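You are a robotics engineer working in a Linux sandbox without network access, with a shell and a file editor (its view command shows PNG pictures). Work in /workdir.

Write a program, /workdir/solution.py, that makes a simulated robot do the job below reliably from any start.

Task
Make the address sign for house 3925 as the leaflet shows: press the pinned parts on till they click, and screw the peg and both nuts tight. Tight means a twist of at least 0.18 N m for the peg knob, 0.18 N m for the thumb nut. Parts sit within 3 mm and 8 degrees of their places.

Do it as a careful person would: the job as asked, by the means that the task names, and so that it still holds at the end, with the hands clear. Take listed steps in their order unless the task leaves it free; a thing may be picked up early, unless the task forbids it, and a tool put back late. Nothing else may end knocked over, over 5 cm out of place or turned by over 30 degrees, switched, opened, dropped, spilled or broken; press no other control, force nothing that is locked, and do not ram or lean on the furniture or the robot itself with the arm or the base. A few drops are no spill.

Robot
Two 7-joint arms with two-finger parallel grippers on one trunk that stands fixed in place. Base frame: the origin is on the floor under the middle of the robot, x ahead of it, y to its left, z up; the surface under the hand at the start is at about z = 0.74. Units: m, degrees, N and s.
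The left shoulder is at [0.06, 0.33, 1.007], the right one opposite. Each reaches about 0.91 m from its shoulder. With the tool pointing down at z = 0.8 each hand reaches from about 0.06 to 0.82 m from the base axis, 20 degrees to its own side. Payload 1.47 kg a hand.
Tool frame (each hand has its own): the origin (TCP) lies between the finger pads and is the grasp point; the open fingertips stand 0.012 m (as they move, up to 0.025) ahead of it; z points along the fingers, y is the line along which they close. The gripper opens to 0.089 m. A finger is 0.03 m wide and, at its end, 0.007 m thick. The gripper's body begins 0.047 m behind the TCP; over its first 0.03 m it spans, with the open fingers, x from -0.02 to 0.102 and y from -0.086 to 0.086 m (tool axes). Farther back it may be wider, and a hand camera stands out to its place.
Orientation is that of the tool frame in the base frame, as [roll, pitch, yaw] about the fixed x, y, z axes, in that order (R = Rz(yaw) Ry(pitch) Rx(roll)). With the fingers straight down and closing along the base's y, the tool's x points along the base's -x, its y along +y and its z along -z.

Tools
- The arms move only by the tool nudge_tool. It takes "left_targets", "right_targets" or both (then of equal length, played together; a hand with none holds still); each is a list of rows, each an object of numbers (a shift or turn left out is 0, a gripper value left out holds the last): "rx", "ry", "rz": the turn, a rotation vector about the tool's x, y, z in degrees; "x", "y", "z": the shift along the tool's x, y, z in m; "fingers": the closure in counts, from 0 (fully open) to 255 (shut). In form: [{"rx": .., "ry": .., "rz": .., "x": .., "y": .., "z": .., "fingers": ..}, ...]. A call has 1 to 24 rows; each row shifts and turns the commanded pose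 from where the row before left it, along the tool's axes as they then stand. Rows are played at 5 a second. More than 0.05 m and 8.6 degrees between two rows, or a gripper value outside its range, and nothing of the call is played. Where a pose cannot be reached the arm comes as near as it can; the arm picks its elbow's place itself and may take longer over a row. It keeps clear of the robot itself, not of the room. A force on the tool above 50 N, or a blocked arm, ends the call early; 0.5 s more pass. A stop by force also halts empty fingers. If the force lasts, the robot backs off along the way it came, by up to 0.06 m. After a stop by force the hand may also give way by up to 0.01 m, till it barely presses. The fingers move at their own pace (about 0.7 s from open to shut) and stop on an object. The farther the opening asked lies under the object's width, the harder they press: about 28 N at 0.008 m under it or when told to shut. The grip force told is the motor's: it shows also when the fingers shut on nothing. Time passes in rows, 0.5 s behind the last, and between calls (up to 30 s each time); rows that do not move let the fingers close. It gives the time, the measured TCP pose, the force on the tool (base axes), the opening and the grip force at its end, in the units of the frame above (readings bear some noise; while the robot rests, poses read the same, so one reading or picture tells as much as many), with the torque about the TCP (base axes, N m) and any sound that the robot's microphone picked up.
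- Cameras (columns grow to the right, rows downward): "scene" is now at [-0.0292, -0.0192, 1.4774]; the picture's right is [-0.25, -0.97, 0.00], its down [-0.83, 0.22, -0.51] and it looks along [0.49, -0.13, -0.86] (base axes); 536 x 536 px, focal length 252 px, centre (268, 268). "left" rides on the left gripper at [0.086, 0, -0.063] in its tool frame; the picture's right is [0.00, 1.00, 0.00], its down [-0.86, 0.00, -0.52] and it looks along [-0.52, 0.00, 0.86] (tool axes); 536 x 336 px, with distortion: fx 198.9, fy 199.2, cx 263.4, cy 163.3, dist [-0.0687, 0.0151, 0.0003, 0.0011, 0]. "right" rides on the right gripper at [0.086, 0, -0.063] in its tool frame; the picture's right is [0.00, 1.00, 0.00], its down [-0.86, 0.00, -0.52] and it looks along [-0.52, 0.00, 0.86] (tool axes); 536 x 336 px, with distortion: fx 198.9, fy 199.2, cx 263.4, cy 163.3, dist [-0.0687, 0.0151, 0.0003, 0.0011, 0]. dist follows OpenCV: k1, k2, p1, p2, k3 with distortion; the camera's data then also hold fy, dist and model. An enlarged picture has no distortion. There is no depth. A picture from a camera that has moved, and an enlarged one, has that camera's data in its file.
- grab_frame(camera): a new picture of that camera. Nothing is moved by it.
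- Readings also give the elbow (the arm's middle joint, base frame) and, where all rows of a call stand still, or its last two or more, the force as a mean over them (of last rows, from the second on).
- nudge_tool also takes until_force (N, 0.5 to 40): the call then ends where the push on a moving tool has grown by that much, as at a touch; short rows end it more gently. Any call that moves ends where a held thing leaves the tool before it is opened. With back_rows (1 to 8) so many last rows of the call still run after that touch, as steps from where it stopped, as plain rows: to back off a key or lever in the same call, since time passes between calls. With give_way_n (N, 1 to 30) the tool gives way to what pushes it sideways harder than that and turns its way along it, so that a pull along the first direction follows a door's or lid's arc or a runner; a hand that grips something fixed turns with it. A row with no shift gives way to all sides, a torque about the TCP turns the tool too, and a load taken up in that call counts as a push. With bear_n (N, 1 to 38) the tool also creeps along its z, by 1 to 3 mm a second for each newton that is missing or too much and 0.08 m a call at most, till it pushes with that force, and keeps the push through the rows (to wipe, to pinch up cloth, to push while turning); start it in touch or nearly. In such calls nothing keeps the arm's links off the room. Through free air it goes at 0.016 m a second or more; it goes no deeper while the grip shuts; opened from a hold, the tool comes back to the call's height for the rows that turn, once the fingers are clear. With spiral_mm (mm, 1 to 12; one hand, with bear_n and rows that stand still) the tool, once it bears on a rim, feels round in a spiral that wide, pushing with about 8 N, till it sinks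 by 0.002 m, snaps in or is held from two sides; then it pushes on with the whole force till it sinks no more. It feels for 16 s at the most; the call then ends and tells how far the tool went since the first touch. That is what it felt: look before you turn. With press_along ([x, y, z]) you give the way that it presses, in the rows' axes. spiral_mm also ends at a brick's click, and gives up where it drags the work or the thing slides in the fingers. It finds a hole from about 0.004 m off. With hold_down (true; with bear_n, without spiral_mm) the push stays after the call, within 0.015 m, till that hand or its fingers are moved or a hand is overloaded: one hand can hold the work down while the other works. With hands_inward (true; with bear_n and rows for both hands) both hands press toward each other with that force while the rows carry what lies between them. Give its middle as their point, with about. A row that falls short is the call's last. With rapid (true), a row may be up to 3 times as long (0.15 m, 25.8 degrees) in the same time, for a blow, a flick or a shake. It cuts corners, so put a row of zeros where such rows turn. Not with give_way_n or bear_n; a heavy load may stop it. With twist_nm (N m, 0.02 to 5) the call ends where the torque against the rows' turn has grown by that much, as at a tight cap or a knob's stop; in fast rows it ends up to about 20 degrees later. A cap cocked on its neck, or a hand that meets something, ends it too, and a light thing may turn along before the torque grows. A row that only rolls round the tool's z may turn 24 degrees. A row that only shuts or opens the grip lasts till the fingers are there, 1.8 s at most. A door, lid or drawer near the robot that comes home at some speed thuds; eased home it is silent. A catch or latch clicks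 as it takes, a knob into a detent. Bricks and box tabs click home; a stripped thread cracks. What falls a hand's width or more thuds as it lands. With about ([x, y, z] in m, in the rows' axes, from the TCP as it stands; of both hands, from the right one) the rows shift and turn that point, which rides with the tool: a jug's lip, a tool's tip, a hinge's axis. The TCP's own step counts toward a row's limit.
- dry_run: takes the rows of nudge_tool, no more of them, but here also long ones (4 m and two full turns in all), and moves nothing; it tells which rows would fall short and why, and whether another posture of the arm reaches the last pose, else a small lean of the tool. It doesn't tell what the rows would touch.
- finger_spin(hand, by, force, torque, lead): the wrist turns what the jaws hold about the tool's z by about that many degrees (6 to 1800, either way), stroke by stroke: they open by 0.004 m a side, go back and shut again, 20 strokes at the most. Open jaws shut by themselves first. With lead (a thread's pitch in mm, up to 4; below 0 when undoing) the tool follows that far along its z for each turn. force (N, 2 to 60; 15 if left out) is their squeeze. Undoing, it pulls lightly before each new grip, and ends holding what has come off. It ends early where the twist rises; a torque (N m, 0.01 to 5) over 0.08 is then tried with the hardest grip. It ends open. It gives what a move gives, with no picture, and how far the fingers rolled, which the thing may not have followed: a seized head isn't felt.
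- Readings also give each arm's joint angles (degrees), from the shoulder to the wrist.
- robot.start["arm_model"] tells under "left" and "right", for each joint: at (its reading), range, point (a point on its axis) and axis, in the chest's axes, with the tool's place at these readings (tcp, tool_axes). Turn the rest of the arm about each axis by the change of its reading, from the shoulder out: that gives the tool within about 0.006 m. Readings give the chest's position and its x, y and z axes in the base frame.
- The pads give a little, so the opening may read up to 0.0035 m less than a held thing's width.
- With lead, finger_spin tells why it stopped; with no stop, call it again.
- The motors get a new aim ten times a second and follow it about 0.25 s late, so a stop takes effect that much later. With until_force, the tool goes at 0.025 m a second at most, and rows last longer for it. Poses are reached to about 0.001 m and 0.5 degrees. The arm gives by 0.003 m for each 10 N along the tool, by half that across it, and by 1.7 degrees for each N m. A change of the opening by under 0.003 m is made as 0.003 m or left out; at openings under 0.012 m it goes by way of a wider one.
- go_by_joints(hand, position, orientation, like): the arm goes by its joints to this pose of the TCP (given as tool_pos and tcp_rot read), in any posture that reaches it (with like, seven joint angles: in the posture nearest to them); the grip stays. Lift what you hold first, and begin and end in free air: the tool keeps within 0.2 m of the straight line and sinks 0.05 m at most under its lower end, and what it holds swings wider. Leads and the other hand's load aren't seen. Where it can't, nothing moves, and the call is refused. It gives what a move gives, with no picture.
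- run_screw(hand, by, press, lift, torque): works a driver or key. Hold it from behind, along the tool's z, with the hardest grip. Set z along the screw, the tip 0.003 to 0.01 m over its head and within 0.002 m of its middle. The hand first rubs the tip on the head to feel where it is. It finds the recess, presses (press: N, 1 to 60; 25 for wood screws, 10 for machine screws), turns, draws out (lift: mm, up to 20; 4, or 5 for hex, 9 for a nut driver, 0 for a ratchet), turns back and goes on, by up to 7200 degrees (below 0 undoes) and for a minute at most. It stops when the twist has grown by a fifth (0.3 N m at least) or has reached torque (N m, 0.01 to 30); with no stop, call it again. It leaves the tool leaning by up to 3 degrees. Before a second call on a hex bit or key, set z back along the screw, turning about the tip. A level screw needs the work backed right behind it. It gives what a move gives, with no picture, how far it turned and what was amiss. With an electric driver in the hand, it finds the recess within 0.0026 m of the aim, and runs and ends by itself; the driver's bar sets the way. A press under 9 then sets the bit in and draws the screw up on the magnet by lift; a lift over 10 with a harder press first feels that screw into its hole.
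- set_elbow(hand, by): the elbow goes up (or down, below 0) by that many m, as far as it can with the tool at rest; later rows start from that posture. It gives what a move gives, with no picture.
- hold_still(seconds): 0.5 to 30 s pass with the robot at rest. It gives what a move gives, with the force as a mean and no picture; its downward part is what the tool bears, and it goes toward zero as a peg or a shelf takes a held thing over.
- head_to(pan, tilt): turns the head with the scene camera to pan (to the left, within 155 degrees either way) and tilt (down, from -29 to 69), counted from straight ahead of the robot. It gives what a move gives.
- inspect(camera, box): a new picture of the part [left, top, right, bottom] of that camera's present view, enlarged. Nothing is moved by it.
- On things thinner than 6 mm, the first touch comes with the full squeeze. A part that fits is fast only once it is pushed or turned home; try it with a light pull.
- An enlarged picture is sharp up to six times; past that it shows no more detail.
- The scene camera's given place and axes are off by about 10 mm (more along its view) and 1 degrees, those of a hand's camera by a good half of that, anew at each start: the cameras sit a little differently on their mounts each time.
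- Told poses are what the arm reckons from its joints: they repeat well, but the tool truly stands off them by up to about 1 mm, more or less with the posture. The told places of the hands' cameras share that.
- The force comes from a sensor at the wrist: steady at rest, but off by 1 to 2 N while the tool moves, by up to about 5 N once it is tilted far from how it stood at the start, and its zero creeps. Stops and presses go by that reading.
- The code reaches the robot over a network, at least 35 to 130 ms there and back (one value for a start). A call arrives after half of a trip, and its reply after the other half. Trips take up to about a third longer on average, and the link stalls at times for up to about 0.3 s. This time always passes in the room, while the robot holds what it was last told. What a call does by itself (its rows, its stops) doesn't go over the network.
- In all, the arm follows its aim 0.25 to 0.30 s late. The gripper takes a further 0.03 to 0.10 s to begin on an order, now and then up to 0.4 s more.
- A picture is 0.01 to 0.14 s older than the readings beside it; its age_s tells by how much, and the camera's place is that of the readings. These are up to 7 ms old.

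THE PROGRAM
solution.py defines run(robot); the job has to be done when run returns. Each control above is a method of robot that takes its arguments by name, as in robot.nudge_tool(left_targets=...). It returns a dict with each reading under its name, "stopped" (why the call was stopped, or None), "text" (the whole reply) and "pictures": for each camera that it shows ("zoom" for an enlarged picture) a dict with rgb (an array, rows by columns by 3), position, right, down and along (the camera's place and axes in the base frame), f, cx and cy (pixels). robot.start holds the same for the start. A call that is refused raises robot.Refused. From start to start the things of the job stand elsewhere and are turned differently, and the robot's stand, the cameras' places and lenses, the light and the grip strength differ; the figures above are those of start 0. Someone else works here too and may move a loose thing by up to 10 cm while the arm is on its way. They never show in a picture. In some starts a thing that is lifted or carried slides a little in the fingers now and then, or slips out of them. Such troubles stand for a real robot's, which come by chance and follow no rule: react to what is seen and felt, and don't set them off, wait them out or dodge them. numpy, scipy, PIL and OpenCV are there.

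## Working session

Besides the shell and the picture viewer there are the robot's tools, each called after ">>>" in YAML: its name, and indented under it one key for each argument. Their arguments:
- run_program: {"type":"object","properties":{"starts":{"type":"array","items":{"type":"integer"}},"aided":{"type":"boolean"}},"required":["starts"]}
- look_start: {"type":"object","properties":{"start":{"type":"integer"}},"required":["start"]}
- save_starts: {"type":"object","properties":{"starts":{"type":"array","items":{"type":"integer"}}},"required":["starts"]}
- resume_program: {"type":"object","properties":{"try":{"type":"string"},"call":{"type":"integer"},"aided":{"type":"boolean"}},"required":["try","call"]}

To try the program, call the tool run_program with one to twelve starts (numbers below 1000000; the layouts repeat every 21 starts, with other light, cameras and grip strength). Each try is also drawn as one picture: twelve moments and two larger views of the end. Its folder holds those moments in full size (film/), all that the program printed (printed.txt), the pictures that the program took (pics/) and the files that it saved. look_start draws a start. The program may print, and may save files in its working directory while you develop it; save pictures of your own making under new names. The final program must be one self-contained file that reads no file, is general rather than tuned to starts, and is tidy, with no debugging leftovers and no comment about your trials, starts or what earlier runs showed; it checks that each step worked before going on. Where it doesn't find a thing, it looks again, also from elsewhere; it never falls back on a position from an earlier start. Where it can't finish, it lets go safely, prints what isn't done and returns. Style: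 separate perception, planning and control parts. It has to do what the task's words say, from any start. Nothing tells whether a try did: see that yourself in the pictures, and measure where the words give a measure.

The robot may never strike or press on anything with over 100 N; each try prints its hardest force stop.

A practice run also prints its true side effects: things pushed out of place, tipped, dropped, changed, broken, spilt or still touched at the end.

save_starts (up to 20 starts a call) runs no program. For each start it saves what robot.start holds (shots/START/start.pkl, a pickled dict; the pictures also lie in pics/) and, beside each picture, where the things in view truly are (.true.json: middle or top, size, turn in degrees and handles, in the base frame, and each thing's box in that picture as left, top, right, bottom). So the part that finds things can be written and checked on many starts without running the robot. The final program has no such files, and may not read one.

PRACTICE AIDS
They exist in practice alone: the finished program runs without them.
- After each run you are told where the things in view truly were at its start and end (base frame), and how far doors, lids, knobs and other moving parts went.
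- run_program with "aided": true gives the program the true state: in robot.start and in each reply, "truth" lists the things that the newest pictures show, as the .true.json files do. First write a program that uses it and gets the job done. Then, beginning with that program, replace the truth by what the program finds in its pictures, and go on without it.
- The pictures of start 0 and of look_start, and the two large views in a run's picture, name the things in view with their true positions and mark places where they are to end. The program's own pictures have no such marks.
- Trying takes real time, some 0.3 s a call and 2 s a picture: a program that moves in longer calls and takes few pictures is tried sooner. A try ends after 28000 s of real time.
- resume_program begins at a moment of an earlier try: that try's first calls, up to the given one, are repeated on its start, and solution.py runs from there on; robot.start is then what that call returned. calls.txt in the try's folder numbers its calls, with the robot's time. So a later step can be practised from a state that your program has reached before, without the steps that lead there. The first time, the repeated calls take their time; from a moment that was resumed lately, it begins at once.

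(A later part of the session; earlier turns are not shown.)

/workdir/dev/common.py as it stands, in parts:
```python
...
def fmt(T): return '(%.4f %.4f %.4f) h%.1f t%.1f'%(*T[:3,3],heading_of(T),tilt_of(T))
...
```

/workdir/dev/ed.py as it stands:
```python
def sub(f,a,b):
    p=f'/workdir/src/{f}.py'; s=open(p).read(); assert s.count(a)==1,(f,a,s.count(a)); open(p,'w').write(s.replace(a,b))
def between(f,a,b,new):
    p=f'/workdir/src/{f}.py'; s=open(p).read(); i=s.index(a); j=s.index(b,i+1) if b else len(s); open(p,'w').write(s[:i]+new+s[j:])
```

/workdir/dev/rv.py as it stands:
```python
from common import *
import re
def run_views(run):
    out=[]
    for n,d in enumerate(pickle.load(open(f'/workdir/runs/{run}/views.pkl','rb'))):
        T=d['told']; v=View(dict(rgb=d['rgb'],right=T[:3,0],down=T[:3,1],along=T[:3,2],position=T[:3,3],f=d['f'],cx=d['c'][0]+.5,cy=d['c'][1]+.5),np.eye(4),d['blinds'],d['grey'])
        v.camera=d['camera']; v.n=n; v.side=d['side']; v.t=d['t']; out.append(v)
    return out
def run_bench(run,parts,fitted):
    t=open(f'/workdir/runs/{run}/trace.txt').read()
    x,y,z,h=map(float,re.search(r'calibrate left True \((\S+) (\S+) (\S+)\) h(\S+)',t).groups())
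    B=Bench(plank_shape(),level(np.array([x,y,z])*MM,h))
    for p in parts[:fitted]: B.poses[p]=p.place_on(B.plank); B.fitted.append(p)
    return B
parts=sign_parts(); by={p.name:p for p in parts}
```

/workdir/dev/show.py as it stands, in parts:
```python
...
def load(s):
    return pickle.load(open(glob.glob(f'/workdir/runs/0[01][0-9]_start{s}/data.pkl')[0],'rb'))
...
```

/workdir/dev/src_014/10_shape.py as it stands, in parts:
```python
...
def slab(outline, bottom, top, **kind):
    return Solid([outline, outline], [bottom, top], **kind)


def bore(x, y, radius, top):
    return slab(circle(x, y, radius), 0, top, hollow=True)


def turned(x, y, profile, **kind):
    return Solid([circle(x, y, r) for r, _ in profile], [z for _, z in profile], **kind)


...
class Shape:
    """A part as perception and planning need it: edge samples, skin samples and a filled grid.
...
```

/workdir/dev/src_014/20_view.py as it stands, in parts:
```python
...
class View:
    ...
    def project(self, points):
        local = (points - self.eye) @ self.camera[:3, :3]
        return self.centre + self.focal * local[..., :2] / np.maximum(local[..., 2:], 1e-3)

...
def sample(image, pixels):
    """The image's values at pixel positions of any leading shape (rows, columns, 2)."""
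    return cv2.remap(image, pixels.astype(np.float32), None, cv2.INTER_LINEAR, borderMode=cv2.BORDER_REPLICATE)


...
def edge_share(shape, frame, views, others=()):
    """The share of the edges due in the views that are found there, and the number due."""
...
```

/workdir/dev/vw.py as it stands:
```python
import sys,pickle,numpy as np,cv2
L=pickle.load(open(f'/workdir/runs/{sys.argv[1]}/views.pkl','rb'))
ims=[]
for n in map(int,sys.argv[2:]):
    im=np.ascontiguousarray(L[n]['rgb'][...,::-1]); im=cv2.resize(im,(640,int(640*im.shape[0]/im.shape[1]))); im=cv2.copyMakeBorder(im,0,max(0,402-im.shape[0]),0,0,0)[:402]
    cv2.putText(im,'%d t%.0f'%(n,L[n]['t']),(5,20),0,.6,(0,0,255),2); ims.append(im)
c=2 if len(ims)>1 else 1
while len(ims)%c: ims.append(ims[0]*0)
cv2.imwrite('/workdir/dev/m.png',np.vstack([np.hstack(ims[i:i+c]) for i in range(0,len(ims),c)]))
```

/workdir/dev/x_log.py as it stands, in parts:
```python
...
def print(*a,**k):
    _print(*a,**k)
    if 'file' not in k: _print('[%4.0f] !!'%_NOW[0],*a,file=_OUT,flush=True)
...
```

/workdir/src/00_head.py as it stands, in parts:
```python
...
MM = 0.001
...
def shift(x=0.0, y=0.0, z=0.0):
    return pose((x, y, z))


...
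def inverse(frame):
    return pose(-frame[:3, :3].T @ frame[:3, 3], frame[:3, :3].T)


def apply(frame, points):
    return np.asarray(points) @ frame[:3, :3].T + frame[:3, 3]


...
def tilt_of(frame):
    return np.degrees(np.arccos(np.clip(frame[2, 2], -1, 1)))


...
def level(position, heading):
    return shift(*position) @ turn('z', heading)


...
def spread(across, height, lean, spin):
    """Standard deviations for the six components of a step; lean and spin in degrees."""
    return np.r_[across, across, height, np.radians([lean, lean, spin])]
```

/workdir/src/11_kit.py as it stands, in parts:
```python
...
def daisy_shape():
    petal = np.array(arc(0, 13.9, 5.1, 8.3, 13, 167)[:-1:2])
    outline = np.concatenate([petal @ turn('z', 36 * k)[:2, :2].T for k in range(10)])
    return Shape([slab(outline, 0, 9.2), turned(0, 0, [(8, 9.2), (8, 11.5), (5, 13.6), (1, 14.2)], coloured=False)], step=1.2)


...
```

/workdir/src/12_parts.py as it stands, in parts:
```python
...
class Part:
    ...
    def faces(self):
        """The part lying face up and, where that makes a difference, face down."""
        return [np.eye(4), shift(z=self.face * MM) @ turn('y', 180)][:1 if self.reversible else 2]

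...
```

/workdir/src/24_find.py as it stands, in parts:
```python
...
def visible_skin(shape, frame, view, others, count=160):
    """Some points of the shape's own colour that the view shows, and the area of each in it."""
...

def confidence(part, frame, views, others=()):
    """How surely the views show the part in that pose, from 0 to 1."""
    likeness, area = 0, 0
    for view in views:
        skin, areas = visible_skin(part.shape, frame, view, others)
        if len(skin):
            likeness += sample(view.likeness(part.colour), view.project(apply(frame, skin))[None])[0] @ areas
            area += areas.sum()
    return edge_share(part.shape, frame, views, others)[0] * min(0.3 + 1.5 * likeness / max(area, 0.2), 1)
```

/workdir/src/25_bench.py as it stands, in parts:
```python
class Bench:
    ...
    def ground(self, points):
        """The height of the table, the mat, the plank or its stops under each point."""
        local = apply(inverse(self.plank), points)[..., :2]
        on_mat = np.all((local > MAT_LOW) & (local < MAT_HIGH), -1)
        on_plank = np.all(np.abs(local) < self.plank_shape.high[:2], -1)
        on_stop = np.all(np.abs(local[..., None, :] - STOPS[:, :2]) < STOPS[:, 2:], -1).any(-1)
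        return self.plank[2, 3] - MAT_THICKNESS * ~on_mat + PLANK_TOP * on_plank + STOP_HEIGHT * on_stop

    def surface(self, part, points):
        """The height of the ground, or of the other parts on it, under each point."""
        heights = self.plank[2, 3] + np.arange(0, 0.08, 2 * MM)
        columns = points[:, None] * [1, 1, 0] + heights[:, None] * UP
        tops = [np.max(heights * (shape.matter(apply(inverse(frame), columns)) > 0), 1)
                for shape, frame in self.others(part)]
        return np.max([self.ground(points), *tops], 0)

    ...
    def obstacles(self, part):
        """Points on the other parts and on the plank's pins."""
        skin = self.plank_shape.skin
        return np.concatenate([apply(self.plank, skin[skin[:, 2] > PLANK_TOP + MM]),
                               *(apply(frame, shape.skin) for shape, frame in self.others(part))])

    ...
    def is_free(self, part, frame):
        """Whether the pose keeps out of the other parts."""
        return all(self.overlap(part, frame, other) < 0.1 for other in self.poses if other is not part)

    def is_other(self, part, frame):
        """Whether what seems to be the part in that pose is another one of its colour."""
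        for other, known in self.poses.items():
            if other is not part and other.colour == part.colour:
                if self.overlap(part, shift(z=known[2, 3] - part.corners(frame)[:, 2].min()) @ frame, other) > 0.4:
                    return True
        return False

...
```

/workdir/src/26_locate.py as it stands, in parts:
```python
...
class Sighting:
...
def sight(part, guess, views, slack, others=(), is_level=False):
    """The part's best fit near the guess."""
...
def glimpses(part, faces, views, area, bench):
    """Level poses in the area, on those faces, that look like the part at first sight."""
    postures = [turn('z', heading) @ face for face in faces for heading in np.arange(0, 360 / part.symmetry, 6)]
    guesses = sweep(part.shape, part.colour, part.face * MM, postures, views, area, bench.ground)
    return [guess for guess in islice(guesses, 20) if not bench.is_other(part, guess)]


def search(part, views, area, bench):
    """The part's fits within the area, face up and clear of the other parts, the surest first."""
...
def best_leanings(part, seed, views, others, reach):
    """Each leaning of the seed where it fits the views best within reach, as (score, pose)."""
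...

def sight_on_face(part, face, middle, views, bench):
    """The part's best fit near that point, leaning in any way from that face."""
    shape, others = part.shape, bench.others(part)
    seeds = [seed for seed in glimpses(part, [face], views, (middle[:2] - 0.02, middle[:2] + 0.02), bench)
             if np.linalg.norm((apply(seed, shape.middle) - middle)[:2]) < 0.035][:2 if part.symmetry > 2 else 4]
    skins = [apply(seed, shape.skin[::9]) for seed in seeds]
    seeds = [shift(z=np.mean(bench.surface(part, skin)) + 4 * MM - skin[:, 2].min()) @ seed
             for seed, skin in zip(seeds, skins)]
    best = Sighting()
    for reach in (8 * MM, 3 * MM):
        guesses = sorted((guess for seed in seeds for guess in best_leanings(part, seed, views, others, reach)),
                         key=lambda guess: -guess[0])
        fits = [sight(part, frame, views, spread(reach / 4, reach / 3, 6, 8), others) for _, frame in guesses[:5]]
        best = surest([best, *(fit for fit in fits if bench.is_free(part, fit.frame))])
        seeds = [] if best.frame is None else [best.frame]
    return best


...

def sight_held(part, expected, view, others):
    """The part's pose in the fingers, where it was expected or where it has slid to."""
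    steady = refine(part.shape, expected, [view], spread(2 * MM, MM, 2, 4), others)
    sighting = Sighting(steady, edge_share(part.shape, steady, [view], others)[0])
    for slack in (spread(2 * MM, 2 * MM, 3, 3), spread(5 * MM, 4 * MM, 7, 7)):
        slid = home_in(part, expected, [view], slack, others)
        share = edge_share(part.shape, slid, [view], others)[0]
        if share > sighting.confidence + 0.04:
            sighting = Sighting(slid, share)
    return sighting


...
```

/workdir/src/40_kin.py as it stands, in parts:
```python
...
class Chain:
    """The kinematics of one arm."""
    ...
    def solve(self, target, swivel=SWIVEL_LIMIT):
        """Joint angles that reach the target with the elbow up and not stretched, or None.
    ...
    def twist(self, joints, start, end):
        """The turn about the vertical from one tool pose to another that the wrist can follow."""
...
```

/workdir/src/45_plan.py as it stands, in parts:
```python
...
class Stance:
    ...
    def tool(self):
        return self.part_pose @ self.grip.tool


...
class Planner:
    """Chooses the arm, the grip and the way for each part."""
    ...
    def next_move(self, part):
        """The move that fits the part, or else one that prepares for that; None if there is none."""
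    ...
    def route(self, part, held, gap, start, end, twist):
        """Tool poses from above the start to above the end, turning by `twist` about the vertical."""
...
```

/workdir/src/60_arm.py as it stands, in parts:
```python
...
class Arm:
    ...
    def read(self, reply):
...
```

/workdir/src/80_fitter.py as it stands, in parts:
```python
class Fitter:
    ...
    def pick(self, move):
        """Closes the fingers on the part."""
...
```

View /workdir/dev/m.png

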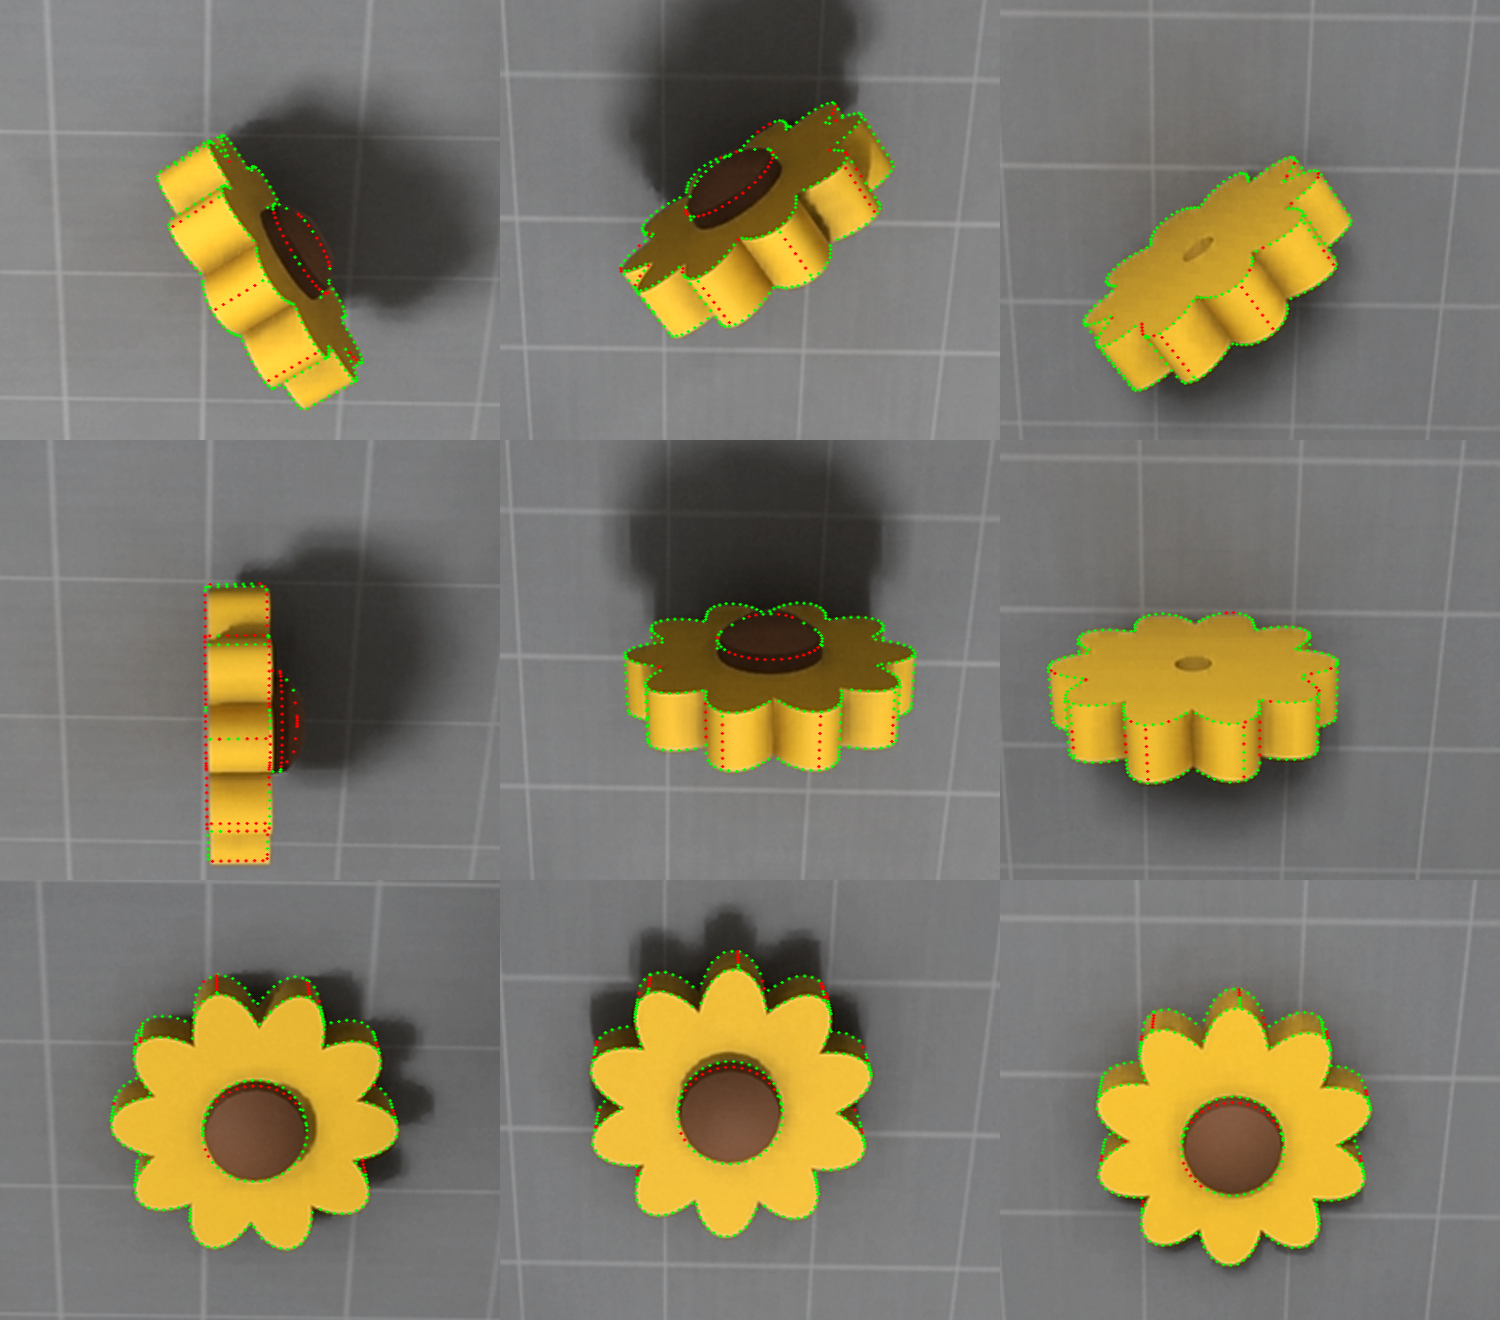

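```bash
cd /workdir/dev; python3 - <<'E'
from ed import *
between('24_find','def confidence(',None,'''def colour_share(part, frame, views, others=()):
    """The share of the part's skin in that pose on which the views show its colour."""
    likeness, area = 0, 0
    for view in views:
        skin, areas = visible_skin(part.shape, frame, view, others)
        if len(skin):
            likeness += sample(view.likeness(part.colour), view.project(apply(frame, skin))[None])[0] @ areas
            area += areas.sum()
    return likeness / max(area, 0.2)


def confidence(part, frame, views, others=()):
    """How surely the views show the part in that pose, from 0 to 1."""
    colour = min(0.3 + 1.5 * colour_share(part, frame, views, others), 1)
    return edge_share(part.shape, frame, views, others)[0] * colour


''')
sub('11_kit','''    return Shape([slab(outline, 0, 9.2), turned(0, 0, [(8, 9.2), (8, 11.5), (5, 13.6), (1, 14.2)], coloured=False)], step=1.2)''',
'''    boss = turned(0, 0, [(8, 9.2), (8, 11.5), (5, 13.6), (1, 14.2)], coloured=False)
    return Shape([slab(outline, 0, 9.2), boss, bore(0, 0, 2.8, 8)], step=1.2)''')
sub('25_bench','''    def is_other(self''','''    def is_sunk(self, part, frame):
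        """Whether the pose would reach into the ground."""
        skin = apply(frame, part.shape.skin)
        return np.mean(skin[:, 2] < self.ground(skin) - 3 * MM) > 0.01

    def is_other(self''')
between('26_locate','def sight_on_face(','def sight_held(','''def likeliest(part, sightings, views, bench):
    """Of close sightings, the possible one that best explains edges and colour; face up in doubt."""
    def merit(sighting):
        colour = colour_share(part, sighting.frame, views, bench.others(part))
        return sighting.confidence + 0.8 * colour - 0.03 * (tilt_of(sighting.frame) > 120)

    possible = [each for each in sightings if each.frame is not None
                and bench.is_free(part, each.frame) and not bench.is_sunk(part, each.frame)]
    return max(possible, key=merit, default=Sighting())


def sight_on_face(part, face, middle, views, bench):
    """The part's best fit near that point, leaning in any way from that face."""
    shape, others = part.shape, bench.others(part)
    seeds = [seed for seed in glimpses(part, [face], views, (middle[:2] - 0.02, middle[:2] + 0.02), bench)
             if np.linalg.norm((apply(seed, shape.middle) - middle)[:2]) < 0.035][:2 if part.symmetry > 2 else 4]
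    skins = [apply(seed, shape.skin[::9]) for seed in seeds]
    seeds = [shift(z=np.mean(bench.surface(part, skin)) + 4 * MM - skin[:, 2].min()) @ seed
             for seed, skin in zip(seeds, skins)]
    best = Sighting()
    for reach in (8 * MM, 3 * MM):
        guesses = sorted((guess for seed in seeds for guess in best_leanings(part, seed, views, others, reach)),
                         key=lambda guess: -guess[0])
        fits = [sight(part, frame, views, spread(reach / 4, reach / 3, 6, 8), others) for _, frame in guesses[:5]]
        best = likeliest(part, [best, *fits], views, bench)
        seeds = [] if best.frame is None else [best.frame]
    return best


def sight_leaning(part, middle, views, bench):
    """The part's best fit near that point, in close views from several sides, however it lies."""
    return likeliest(part, [sight_on_face(part, face, middle, views, bench) for face in part.faces()], views, bench)


''')
E
tail -c 200 ../src/24_find.py | cat -A | tail -4; grep -c examine ../runs/01[45]*/trace.txt
cat > t32.py <<'E'
from rv import *
import os
jobs=[]
for run in sys.argv[1:]:
    V=run_views(run); txt=open(f'/workdir/runs/{run}/trace.txt').read().split('\n'); seen=Counter()
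    for i,l in enumerate(txt):
        m=re.search(r'examine (.+) \[([\d, ]+)\] (\S+) \((\S+) (\S+) (\S+)\) h(\S+) t(\S+)',l)
        if not m: continue
        p=by[m[1]]; seen[p]+=1
        if seen[p]>3 or float(m[3])<0.4: continue
        ks=[int(k) for k in m[2].split(',')]; vs=[V[k] for k in ks]
        k=parts.index(p); B=run_bench(run,parts,k if not (run=='015_start3') else 0)
        mid=np.array([float(m[4]),float(m[5]),float(m[6])])*MM
        t=time.time(); ss=[sight_on_face(p,f,mid,vs,B) for f in p.faces()]; b=likeliest(p,ss,vs,B)
        print(run,p.name,ks,'was',m[3],'t'+m[8],'|',' | '.join('none' if s.frame is None else '%s%.2f c%.2f z%.1f t%.0f'%('*'*(s is b),s.confidence,colour_share(p,s.frame,vs,B.others(p)),s.frame[2,3]*1000,tilt_of(s.frame)) for s in ss),'%.0fs'%(time.time()-t),flush=True)
E
export OMP_NUM_THREADS=1; (timeout 550 python3 t32.py 015_start14 015_start0 015_start5 015_start1 015_start4 014_start2 > o1.txt 2>&1 &); timeout 550 python3 t32.py 014_start13 014_start15 014_start18 015_start15 015_start16 015_start3 > o2.txt 2>&1; sleep 15; cat o1.txt o2.txt
```

```text
    colour = min(0.3 + 1.5 * colour_share(part, frame, views, others), 1)$
    return edge_share(part.shape, frame, views, others)[0] * colour$
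$
$
../runs/014_start13/trace.txt:11
../runs/014_start15/trace.txt:1
../runs/014_start18/trace.txt:5
../runs/014_start2/trace.txt:6
../runs/015_start0/trace.txt:14
../runs/015_start1/trace.txt:2
../runs/015_start14/trace.txt:15
../runs/015_start15/trace.txt:2
../runs/015_start16/trace.txt:2
../runs/015_start3/trace.txt:1
../runs/015_start4/trace.txt:5
../runs/015_start5/trace.txt:14
015_start14 planter frame [12, 13, 14] was 0.62 t7.3 | *0.62 c0.84 z753.0 t7 | 0.53 c0.77 z808.1 t172 8s
015_start14 yellow daisy [21, 22, 23] was 0.87 t179.8 | *0.81 c0.88 z753.6 t0 | none 9s
015_start14 yellow daisy [25, 26, 27] was 0.72 t90.0 | *0.73 c0.85 z774.0 t90 | 0.73 c0.85 z774.0 t90 12s
015_start14 yellow daisy [29, 30, 31] was 0.82 t179.9 | *0.79 c0.88 z754.0 t0 | none 9s
015_start0 planter frame [12, 13, 14] was 0.65 t8.4 | *0.65 c0.86 z752.2 t8 | 0.55 c0.77 z806.8 t171 7s
015_start0 yellow daisy [26, 27, 28] was 0.83 t179.9 | *0.78 c0.86 z754.4 t0 | none 9s
015_start0 yellow daisy [30, 31, 32] was 0.71 t89.9 | *0.71 c0.86 z774.7 t90 | 0.71 c0.82 z774.7 t90 11s
015_start0 yellow daisy [34, 35, 36] was 0.79 t179.9 | *0.75 c0.88 z754.5 t0 | none 9s
015_start5 yellow daisy [18, 19, 20] was 0.81 t152.2 | *0.79 c0.92 z749.3 t28 | 0.75 c0.82 z757.5 t152 11s
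015_start5 yellow daisy [22, 23, 24] was 0.83 t179.9 | 0.68 c0.87 z760.0 t0 | *0.83 c0.91 z769.2 t180 12s
015_start5 yellow daisy [26, 27, 28] was 0.74 t179.9 | *0.71 c0.88 z754.5 t0 | none 10s
015_start1 planter frame [12, 13, 14] was 0.56 t9.9 | *0.56 c0.81 z750.9 t10 | 0.47 c0.75 z805.5 t170 10s
015_start1 hanger batten [42, 43, 44] was 0.65 t0.2 | *0.64 c0.77 z755.2 t0 6s
015_start4 planter frame [12, 13, 14] was 0.58 t10.6 | *0.58 c0.92 z754.2 t11 | 0.52 c0.83 z808.7 t169 9s
015_start4 upper slat [21, 22, 23] was 0.65 t11.1 | *0.65 c0.89 z773.4 t11 3s
015_start4 peg knob [44, 45, 46] was 0.70 t0.8 | *0.70 c0.78 z754.4 t1 | 0.34 c0.78 z798.6 t164 15s
015_start4 hanger batten [50, 51, 52] was 0.52 t0.9 | *0.52 c0.77 z755.2 t0 5s
015_start4 far thumb nut [59, 60, 61] was 0.74 t0.9 | *0.74 c0.60 z754.1 t1 | 0.53 c0.70 z771.8 t178 14s
014_start2 planter frame [12, 13, 14] was 0.65 t7.8 | *0.65 c0.85 z751.3 t8 | 0.55 c0.77 z806.2 t172 10s
014_start13 digit five [41, 42, 43] was 0.83 t0.1 | *0.83 c0.75 z755.4 t0 | 0.54 c0.72 z766.4 t179 13s
014_start13 digit five [47, 48, 49] was 0.79 t0.4 | *0.79 c0.89 z768.5 t0 | 0.51 c0.87 z779.5 t179 13s
014_start13 near thumb nut [70, 71, 72] was 0.79 t0.6 | *0.79 c0.70 z754.4 t1 | 0.53 c0.74 z772.3 t177 13s
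014_start15 planter frame [12, 13, 14] was 0.62 t0.3 | *0.62 c0.85 z755.2 t0 | 0.52 c0.77 z810.5 t180 8s
014_start18 yellow daisy [18, 19, 20] was 0.76 t42.5 | *0.76 c0.84 z753.9 t42 | 0.52 c0.74 z762.3 t142 12s
014_start18 yellow daisy [22, 23, 24] was 0.75 t0.3 | *0.75 c0.87 z754.6 t0 | none 9s
014_start18 near thumb nut [48, 49, 50] was 0.69 t36.4 | *0.70 c0.77 z743.9 t36 | none 10s
014_start18 near thumb nut [52, 53, 54] was 0.74 t0.3 | *0.73 c0.67 z753.7 t0 | 0.55 c0.71 z771.6 t179 16s
014_start18 far thumb nut [58, 59, 60] was 0.76 t0.8 | *0.76 c0.66 z754.5 t1 | 0.55 c0.74 z772.1 t178 15s
015_start15 planter frame [12, 13, 14] was 0.61 t0.3 | *0.61 c0.85 z755.2 t0 | 0.52 c0.77 z810.5 t180 10s
015_start15 near thumb nut [44, 45, 46] was 0.75 t0.4 | *0.75 c0.70 z753.7 t0 | 0.51 c0.75 z771.4 t178 16s
015_start16 hanger batten [38, 39, 40] was 0.64 t1.3 | *0.64 c0.81 z754.8 t1 5s
015_start16 near thumb nut [44, 45, 46] was 0.77 t0.7 | *0.77 c0.70 z754.4 t1 | 0.53 c0.74 z772.3 t178 17s
015_start3 near thumb nut [12, 13, 14] was 0.73 t0.3 | *0.73 c0.65 z753.7 t0 | 0.53 c0.67 z771.2 t178 12s
```

```bash
cd /workdir/dev; export OMP_NUM_THREADS=1; cat > t33.py <<'E'
from rv import *
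V=run_views('014_start13'); B=run_bench('014_start13',parts,14); p=by['far thumb nut']; vs=V[128:131]
ss=[sight_on_face(p,f,np.array([.738,.19,.776]),vs,B) for f in p.faces()]; b=likeliest(p,ss,vs,B)
print(' | '.join('none' if s.frame is None else '%s%.2f c%.2f z%.1f t%.0f'%('*'*(s is b),s.confidence,colour_share(p,s.frame,vs,B.others(p)),s.frame[2,3]*1000,tilt_of(s.frame)) for s in ss))
E
python3 t33.py; cd ..; sed -n '/MOVE lower slat/,/MOVE yellow/p' runs/015_start4/trace.txt | cut -c1-220; echo; sed -n '/examine/,$p' runs/015_start3/trace.txt | cut -c1-220
```

```text
0.55 c0.65 z774.0 t44 | *0.70 c0.70 z786.6 t135
[ 201] MOVE lower slat final right cost 5.3 slant 1/0 from (462.0 -365.7 754.3) h90.2 t1.0 to (675.8 -314.8 822.5) h-179.9 t0.0
[ 211]    confirm 17 (462.8 -365.2 755.6) h90.1 t0.7 was (462.0 -365.7 754.3) h90.2 t1.0
[ 216]    picked gap 25.9 j [ -6.   8.   1. 143.   1.  30.  84.]
[ 221]    held 18 0.80 (-0.3 -0.2 0.6) h-0.1 t0.8 at (675.9 -314.8 840.4) h179.9 t0.7
[ 221]    seat 0.72 (0.4 -0.0 0.4) h0.3 t0.0
[ 225]       right (676.5 -314.5 854.4) h152.2 t179.6 gap 25.9 [ 0.  -0.3  0.5] stopped in row 7 (right hand): the force on the tool changed by as much as was asked; the commanded pose now lies on the row's line, as far 
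[ 227]    bear 10 {} (676.7 -314.4 854.3) h-179.7 t179.6 gap 25.9
[ 227]    height 2.2 (-0.5 -0.5 2.2) h0.1 t0.3
[ 227]    height 2.2 (-0.5 -0.5 2.2) h0.1 t0.3
[ 232]       right (676.2 -315.4 857.9) h152.2 t179.6 gap 0.0 [-0.1 -0.3  0.9] stopped in row 3 (right hand): the force on the tool changed by as much as was asked; the commanded pose now lies on the row's line, as far a
[ 234]       right (676.3 -315.4 856.5) h0.0 t180.0 gap 0.0 [-11.   -0.9  21.3] heard: snap
[ 234]    bear 22 {} (676.3 -315.4 856.5) h0.0 t180.0 gap 0.0
[ 235] MOVE upper slat final right cost 5.5 slant 0/0 from (461.8 -179.9 754.6) h90.0 t0.2 to (675.7 -272.8 822.5) h0.1 t0.0
[ 244]    confirm 19 (462.6 -179.2 755.5) h90.1 t0.4 was (461.8 -179.9 754.6) h90.0 t0.2
[ 249]    picked gap 25.9 j [ 20.  12.   0. 137.  -1.  32. -69.]
[ 255]    held 20 0.45 (0.4 -0.7 -0.1) h0.3 t0.9 at (677.2 -273.3 839.0) h0.6 t0.8
[ 255]    seat 0.63 (0.7 0.0 0.1) h0.3 t0.0
[ 258]       right (675.9 -272.0 856.7) h77.4 t179.4 gap 25.9 [ 0.  -0.4 -0.1] stopped in row 6 (right hand): the force on the tool changed by as much as was asked; the commanded pose now lies on the row's line, as far a
[ 260]    bear 10 {} (675.9 -272.7 843.8) h22.7 t179.5 gap 25.9
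[ 260]    height -6.6 (-0.1 -0.3 -6.6) h-0.3 t0.4
[ 260]    height -6.6 (-0.1 -0.3 -6.6) h-0.3 t0.4
[ 267]    bear 22 {} (676.6 -275.1 817.4) h0.3 t179.9 gap 0.0
[ 269]    bear 38 {} (678.3 -274.5 808.2) h-126.6 t179.1 gap 0.0
[ 274]       right (626.2 -272.6 832.6) h-108.6 t179.1 gap 0.0 [3.4 0.2 0.2] stopped in row 4 (right hand): the force on the tool changed by as much as was asked; the commanded pose now lies on the row's line, as far alo
[ 275]    bear 38 {} (626.6 -273.6 800.7) h-108.7 t179.1 gap 0.0
[ 282]    bear 38 {} (730.7 -271.9 847.4) h-179.1 t177.8 gap 0.0
[ 288]    bear 38 {} (671.7 -272.1 808.5) h152.4 t178.8 gap 0.0
[ 290] !! upper slat: it does not click
[ 306]    examine upper slat [21, 22, 23] 0.65 (652.5 -247.9 773.3) h165.0 t11.1
[ 306] MOVE upper slat final right cost 6.1 slant 11/0 from (652.5 -247.9 773.3) h165.0 t11.1 to (675.7 -272.8 822.5) h-179.9 t0.0
[ 317]    confirm 24 (652.5 -247.8 773.3) h165.0 t11.4 was (652.5 -247.9 773.3) h165.0 t11.1
[ 321]    picked gap 25.9 j [ 14.  38.  -2.  92. -12.  54.  35.]
[ 326]    held 25 0.79 (0.1 -0.1 0.2) h-0.0 t0.5 at (675.7 -272.5 839.2) h179.8 t0.7
[ 326]    seat 0.54 (-0.0 -0.9 0.1) h0.1 t0.0
[ 329]       right (676.7 -273.8 854.5) h102.8 t179.4 gap 25.9 [-0.2 -0.1  0.5] stopped in row 7 (right hand): the force on the tool changed by as much as was asked; the commanded pose now lies on the row's line, as far 
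[ 331]    bear 10 {} (676.8 -273.8 854.3) h90.1 t179.4 gap 25.9
[ 331]    height 2.1 (-0.4 -0.1 2.1) h0.1 t0.3
[ 331]    height 2.1 (-0.4 -0.1 2.1) h0.1 t0.3
[ 337]       right (675.5 -273.3 858.0) h0.1 t179.9 gap 0.0 [-0.5 -0.3  0.4] stopped in row 3 (right hand): the force on the tool changed by as much as was asked; the commanded pose now lies on the row's line, as far alo
[ 338]       right (675.7 -273.0 856.6) h90.1 t179.9 gap 0.0 [-12.8  -1.6  22.1] heard: snap
[ 338]    bear 22 {} (675.7 -273.0 856.6) h90.1 t179.9 gap 0.0
[ 339] MOVE yellow daisy final right cost 3.4 slant 1/0 from (530.7 -440.5 754.8) h24.3 t1.2 to (626.6 -211.9 767.0) h36.1 t0.0

[ 153]    examine near thumb nut [12, 13, 14] 0.73 (516.2 140.5 753.7) h8.2 t0.3
[ 153] MOVE near thumb nut aside left cost 65.0 slant 35/61 from (516.2 140.5 772.7) h0.0 t180.0 to (485.5 147.6 769.2) h120.1 t84.0
[ 179] !! sabotage near thumb nut it is not in the fingers
[ 181] !! sim 181 s, real 381 s
```

```bash
cd /workdir/dev; python3 vw.py 015_start4 18 20 21 25; grep -h ' held ' ../runs/01[45]*/trace.txt | awk '{for(i=1;i<=NF;i++) if($i=="held") print $(i+2)}' | sort | uniq -c | tr '\n' ' '; grep -B3 -E ' held [0-9]+ 0\.[0-5]' ../runs/01[45]*/trace.txt | grep -E 'MOVE|held' | cut -c1-170
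```

```text
      1 0.45       1 0.50       1 0.63       1 0.66       1 0.67       1 0.69       2 0.72       5 0.73       5 0.74       4 0.75      10 0.76       4 0.77       9 0.78       7 0.79       6 0.80       9 0.81       8 0.82       5 0.83       7 0.84       7 0.85       5 0.86       4 0.87       6 0.88       3 0.89       3 0.90       1 0.91      21 left       7 two ../runs/014_start13/trace.txt-[1275] MOVE far thumb nut final left cost 3.0 slant 1/0 from (427.3 -0.4 755.1) h11.2 t1.1 to (726.2 211.8 776.9) h15.0 t0.0
../runs/014_start13/trace.txt:[1302]    held 77 0.50 (-0.3 -0.1 -0.4) h-0.6 t1.1 at (726.3 211.6 789.8) h14.4 t1.2
../runs/015_start4/trace.txt-[ 235] MOVE upper slat final right cost 5.5 slant 0/0 from (461.8 -179.9 754.6) h90.0 t0.2 to (675.7 -272.8 822.5) h0.1 t0.0
../runs/015_start4/trace.txt:[ 255]    held 20 0.45 (0.4 -0.7 -0.1) h0.3 t0.9 at (677.2 -273.3 839.0) h0.6 t0.8
```

View /workdir/dev/m.png

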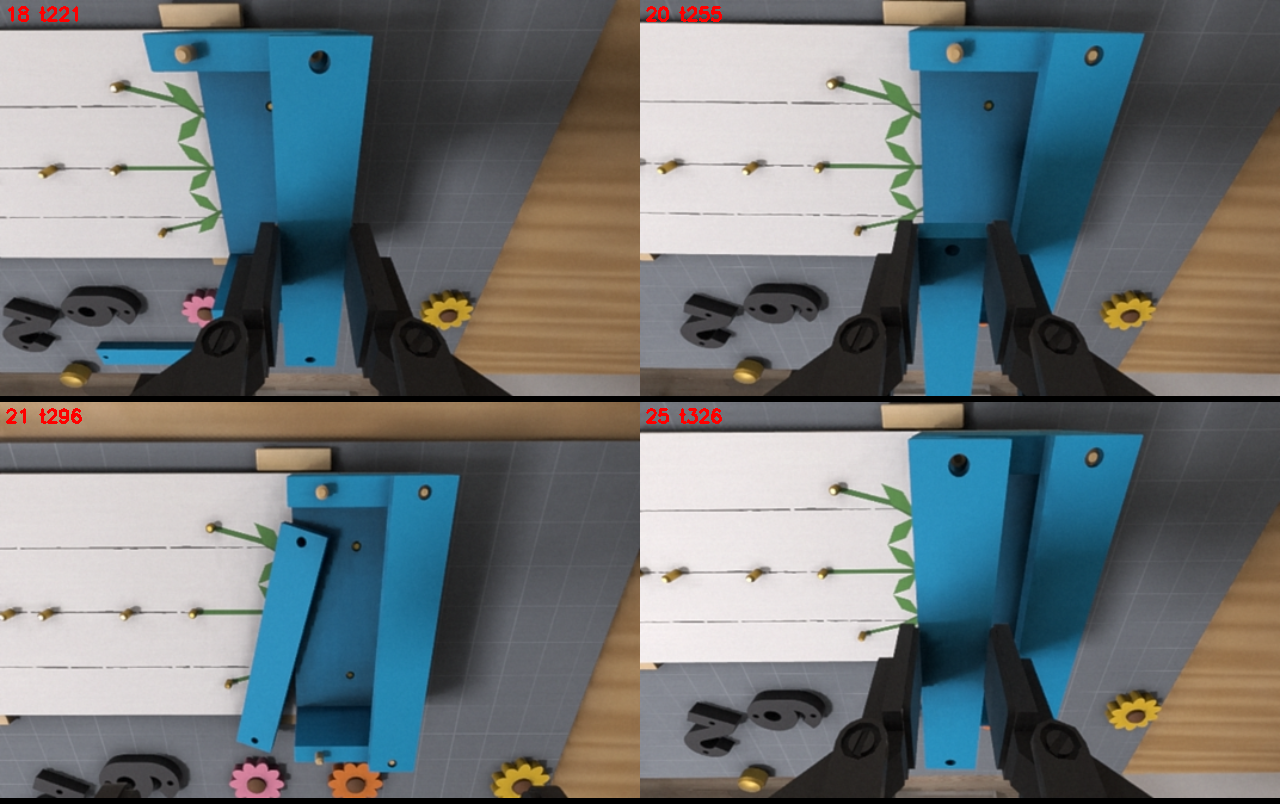

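```bash
cd /workdir; ls runs/015_start4 runs/015_start4/film; grep -n -E ' (24[4-9]|25[0-6])\.[0-9]' runs/015_start4/calls.txt | cut -c1-900; head -3 runs/015_start4/calls.txt | cut -c1-300; grep -h ' held ' runs/01[45]*/trace.txt | awk '{for(i=1;i<=NF;i++) if($i=="held" && $(i+1) ~ /^[0-9]/) {x=substr($(i+3),2);y=$(i+4);z=$(i+5)+0; if (x*x+y*y+z*z>2.2) print}}'; grep -E 'left the tool|not in the fingers' runs/01[45]*/trace.txt | cut -c1-200
```

```text
runs/015_start4:
calls.txt
film
film.png
pics
printed.txt
solution.py
trace.txt
views.pkl

runs/015_start4/film:
00_0s.png
01_35s.png
02_62s.png
03_100s.png
04_186s.png
05_262s.png
06_331s.png
07_455s.png
08_626s.png
09_972s.png
10_1097s.png
11_1244s.png
136:136 244.0 s inspect
137:137 247.7 s nudge_tool
138:138 248.9 s nudge_tool
139:139 250.2 s nudge_tool
140:140 253.6 s nudge_tool
141:141 254.7 s hold_still
142:142 254.7 s inspect
143:143 256.1 s nudge_tool
1 3.0 s go_by_joints
2 6.5 s go_by_joints
3 7.5 s head_to
[ 759]    held 51 0.88 (0.8 0.8 -1.2) h-0.2 t0.7 at (676.4 219.2 786.3) h15.0 t0.8
[ 472]    held 34 0.85 (-1.1 1.0 0.1) h-1.1 t0.4 at (524.0 -178.1 785.3) h-1.0 t0.2
runs/014_start13/trace.txt:[ 404]       right (675.0 -245.9 865.9) h0.0 t180.0 gap 0.0 [-0.4 -0.5 -0.7] stopped in row 3 (right hand): the held thing left the tool; the commanded pose is now the measu
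runs/014_start13/trace.txt:[ 404] !! digit three: the right hand was stopped: stopped in row 3 (right hand): the held thing left the tool; the commanded pose is now the measured one
runs/014_start13/trace.txt:[ 422]       left (535.2 3.0 821.6) h-22.7 t179.6 gap 30.4 [-1.   0.2 -0.7] stopped in row 3 (left hand): the held thing left the tool; the commanded pose is now the measure
runs/014_start13/trace.txt:[ 422] !! digit three: it is not in the fingers
runs/014_start13/trace.txt:[ 691]       right (675.6 -179.5 803.6) h0.4 t179.9 gap 0.0 [-0.2 -0.5  1.3] stopped in row 2 (right hand): the held thing left the tool; the commanded pose is now the measu
runs/014_start13/trace.txt:[ 691] !! digit five: the right hand was stopped: stopped in row 2 (right hand): the held thing left the tool; the commanded pose is now the measured one
runs/014_start13/trace.txt:[ 964]       left (444.8 261.4 822.8) h0.3 t179.9 gap 17.2 [-1.4 -0.2 -1.4] stopped in row 3 (left hand): the held thing left the tool; the commanded pose is now the measure
runs/014_start13/trace.txt:[ 964] !! hanger batten: it is not in the fingers
runs/014_start13/trace.txt:[1050]       left (488.0 17.7 823.4) h-126.0 t179.8 gap 16.0 [-1.6  0.  -0.7] stopped in row 4 (left hand): the held thing left the tool; the commanded pose is now the measu
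runs/014_start13/trace.txt:[1050] !! near thumb nut: it is not in the fingers
runs/014_start13/trace.txt:[1371] !! far thumb nut: it is not in the fingers
runs/014_start2/trace.txt:[ 439]       right (675.7 -193.7 867.0) h0.0 t180.0 gap 0.0 [0.1 0.  0.3] stopped in row 3 (right hand): the held thing left the tool; the commanded pose is now the measured 
runs/014_start2/trace.txt:[ 439] !! digit three: the right hand was stopped: stopped in row 3 (right hand): the held thing left the tool; the commanded pose is now the measured one
runs/014_start2/trace.txt:[ 482]       left (676.5 93.7 862.5) h90.7 t179.8 gap 0.0 [-0.2 -0.3 -0.2] stopped in row 3 (left hand): the held thing left the tool; the commanded pose is now the measured 
runs/014_start2/trace.txt:[ 482] !! digit nine: the left hand was stopped: stopped in row 3 (left hand): the held thing left the tool; the commanded pose is now the measured one
runs/014_start2/trace.txt:[ 523]       left (677.4 19.0 863.6) h90.3 t179.9 gap 0.0 [-0.1 -0.2  0.5] stopped in row 3 (left hand): the held thing left the tool; the commanded pose is now the measured 
runs/014_start2/trace.txt:[ 523] !! digit two: the left hand was stopped: stopped in row 3 (left hand): the held thing left the tool; the commanded pose is now the measured one
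runs/014_start2/trace.txt:[ 544]       right (534.9 -26.6 822.7) h-53.1 t179.7 gap 30.0 [ 0.1  0.  -0.3] stopped in row 3 (right hand): the held thing left the tool; the commanded pose is now the meas
runs/014_start2/trace.txt:[ 544] !! digit two: it is not in the fingers
runs/014_start2/trace.txt:[1175]       left (395.5 146.9 832.1) h-48.3 t176.5 gap 15.9 [-0.5 -0.9 -0.1] stopped in row 4 (left hand): the held thing left the tool; the commanded pose is now the measur
runs/014_start2/trace.txt:[1175] !! far thumb nut: it is not in the fingers
runs/015_start0/trace.txt:[ 279] !! yellow daisy: it is not in the fingers
runs/015_start0/trace.txt:[ 783]       right (415.3 -450.7 847.3) h-110.2 t179.5 gap 30.4 [-0.1  0.2  0.5] stopped in row 7 (right hand): the held thing left the tool; the commanded pose is now the me
runs/015_start0/trace.txt:[ 783] !! yellow daisy: it is not in the fingers
runs/015_start0/trace.txt:[1027]       right (418.4 -456.9 846.5) h-72.4 t162.4 gap 30.4 [-0.3  0.1  0.9] stopped in row 10 (right hand): the held thing left the tool; the commanded pose is now the me
runs/015_start0/trace.txt:[1027] !! yellow daisy: it is not in the fingers
runs/015_start15/trace.txt:[ 491]       left (524.8 -129.8 803.6) h0.6 t179.9 gap 0.0 [-0.6  0.6  2.2] stopped in row 3 (left hand): the held thing left the tool; the commanded pose is now the measure
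runs/015_start3/trace.txt:[ 179] !! sabotage near thumb nut it is not in the fingers
runs/015_start4/trace.txt:[ 369]       right (626.7 -211.8 807.2) h0.2 t179.9 gap 0.0 [-0.3 -0.3  0.8] stopped in row 2 (right hand): the held thing left the tool; the commanded pose is now the measur
runs/015_start4/trace.txt:[ 546]       right (676.9 -54.8 862.8) h53.5 t179.7 gap 0.0 [ 0.1 -0.4  0.3] stopped in row 3 (right hand): the held thing left the tool; the commanded pose is now the measur
runs/015_start5/trace.txt:[ 666]       right (538.7 -394.0 845.4) h-62.0 t177.8 gap 30.5 [ 0.  -0.3 -0.3] stopped in row 7 (right hand): the held thing left the tool; the commanded pose is now the mea
runs/015_start5/trace.txt:[ 666] !! yellow daisy: it is not in the fingers
```

```bash
cd /workdir/dev; export OMP_NUM_THREADS=1; ls ../shots | tr '\n' ' '; cat > t34.py <<'E'
from rv import *
B=run_bench('015_start4',parts,2); p=by['upper slat']
st=pickle.load(open('/workdir/shots/4/start.pkl','rb')); ch={s:Chain(st,s) for s in ('left','right')}; P=Planner(B,ch)
B.poses[p]=level((.4618,-.1799,.7546),90)
m=P.next_move(p); print(fmt(m.pick.tool),fmt(m.put.tool),m.pick.grip.tool[:3,3])
held=inverse(m.pick.grip.tool); end=shift(z=.0165)@m.put.tool
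tw=ch['right'].twist(ch['right'].solve(m.pick.tool),m.pick.tool,end); print(tw)
tree=cKDTree(B.obstacles(p))
for T in P.route(p,held,.026,m.pick.tool,end,tw): print(fmt(T@held),'%.1f'%(1000*tree.query(apply(T@held,p.shape.skin))[0].min()),ch['right'].solve(T).round())
E
python3 t34.py; python3 vw.py 015_start4 19 20; grep -E 'note|calibrate' ../runs/015_start4/trace.txt | head -20
```

```text
0 1 10 11 12 13 14 15 16 17 18 19 2 3 4 5 6 7 8 9 (0.4618 -0.1799 0.7819) h0.0 t180.0 (0.6753 -0.2725 0.8493) h0.0 t180.0 [0.     0.     0.0273]
-89.89999999999999
(0.4618 -0.1799 0.7945) h90.0 t0.0 125.1 [ 20.   6.  -0. 137.  -0.  38. -69.]
(0.4796 -0.1876 0.7945) h82.5 t0.0 115.6 [ 19.   8.  -0. 134.  -0.  38. -64.]
(0.4974 -0.1953 0.7945) h75.0 t0.0 102.5 [ 17.  11.  -0. 130.  -0.  39. -58.]
(0.5152 -0.2030 0.7945) h67.5 t0.0 86.5 [ 16.  13.  -0. 127.  -0.  40. -52.]
(0.5330 -0.2108 0.8445) h60.0 t0.0 72.6 [ 14.  10.  -0. 121.  -0.  49. -46.]
(0.5508 -0.2185 0.8448) h52.5 t0.0 55.5 [ 13.  13.  -0. 118.  -0.  50. -40.]
(0.5686 -0.2262 0.8448) h45.0 t0.0 39.6 [ 12.  15.  -0. 114.  -0.  51. -33.]
(0.5864 -0.2339 0.8448) h37.6 t0.0 27.8 [ 10.  18.  -0. 110.  -0.  52. -27.]
(0.6042 -0.2416 0.8448) h30.1 t0.0 20.0 [  9.  21.  -0. 106.  -0.  53. -21.]
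(0.6219 -0.2493 0.8448) h22.6 t0.0 14.4 [  8.  24.  -0. 101.  -0.  55. -14.]
(0.6397 -0.2571 0.8448) h15.1 t0.0 14.3 [ 7. 27. -0. 97. -0. 56. -8.]
(0.6575 -0.2648 0.8448) h7.6 t0.0 14.3 [ 6. 30. -0. 92. -0. 58. -1.]
(0.6753 -0.2725 0.8448) h0.1 t0.0 14.5 [ 5. 34. -0. 86. -0. 60.  5.]
[  51] calibrate left True (674.9 -24.5 754.5) h0.1 t0.0 [  6.8  -0.6 -12.8  -7.2  -3.   -5.8] [-0.02  0.04  4.91]
[ 102] calibrate right True (675.3 -24.8 755.0) h0.1 t0.0 [-4.8  6.8  4.4  2.3 -0.7 -5.6] [-0.02  0.05  4.96]
[ 102]    note planter frame 0.59 False (685.6 -476.3 753.9) h-145.5 t10.7
[ 102]    note lower slat 0.58 True (462.0 -365.7 754.3) h90.2 t1.0
[ 102]    note upper slat 0.58 True (461.8 -179.9 754.6) h90.0 t0.2
[ 102]    note yellow daisy 0.71 True (530.7 -440.5 754.8) h24.3 t1.2
[ 102]    note orange daisy 0.61 True (532.5 -305.0 754.4) h0.2 t0.1
[ 102]    note pink daisy 0.61 True (532.2 -224.8 754.6) h0.2 t0.4
[ 102]    note digit three 0.56 True (533.8 49.5 755.2) h-87.1 t0.9
[ 102]    note digit nine 0.54 True (535.2 -130.4 754.7) h-0.1 t1.0
[ 102]    note digit two 0.51 True (504.0 -51.9 754.9) h61.5 t0.6
[ 102]    note digit five 0.50 True (534.6 160.3 755.1) h0.1 t0.0
[ 102]    note lantern 0.42 True (539.5 259.8 755.6) h0.0 t0.2
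[ 102]    note peg knob 0.50 True (424.8 163.0 754.5) h28.7 t2.0
[ 102]    note near thumb nut 0.44 True (427.9 -65.8 753.5) h11.9 t0.7
[ 102]    note hanger batten 0.40 True (436.5 334.6 755.3) h-96.0 t0.1
[ 102]    note far thumb nut 0.38 True (450.4 78.2 753.7) h-4.2 t2.0
```

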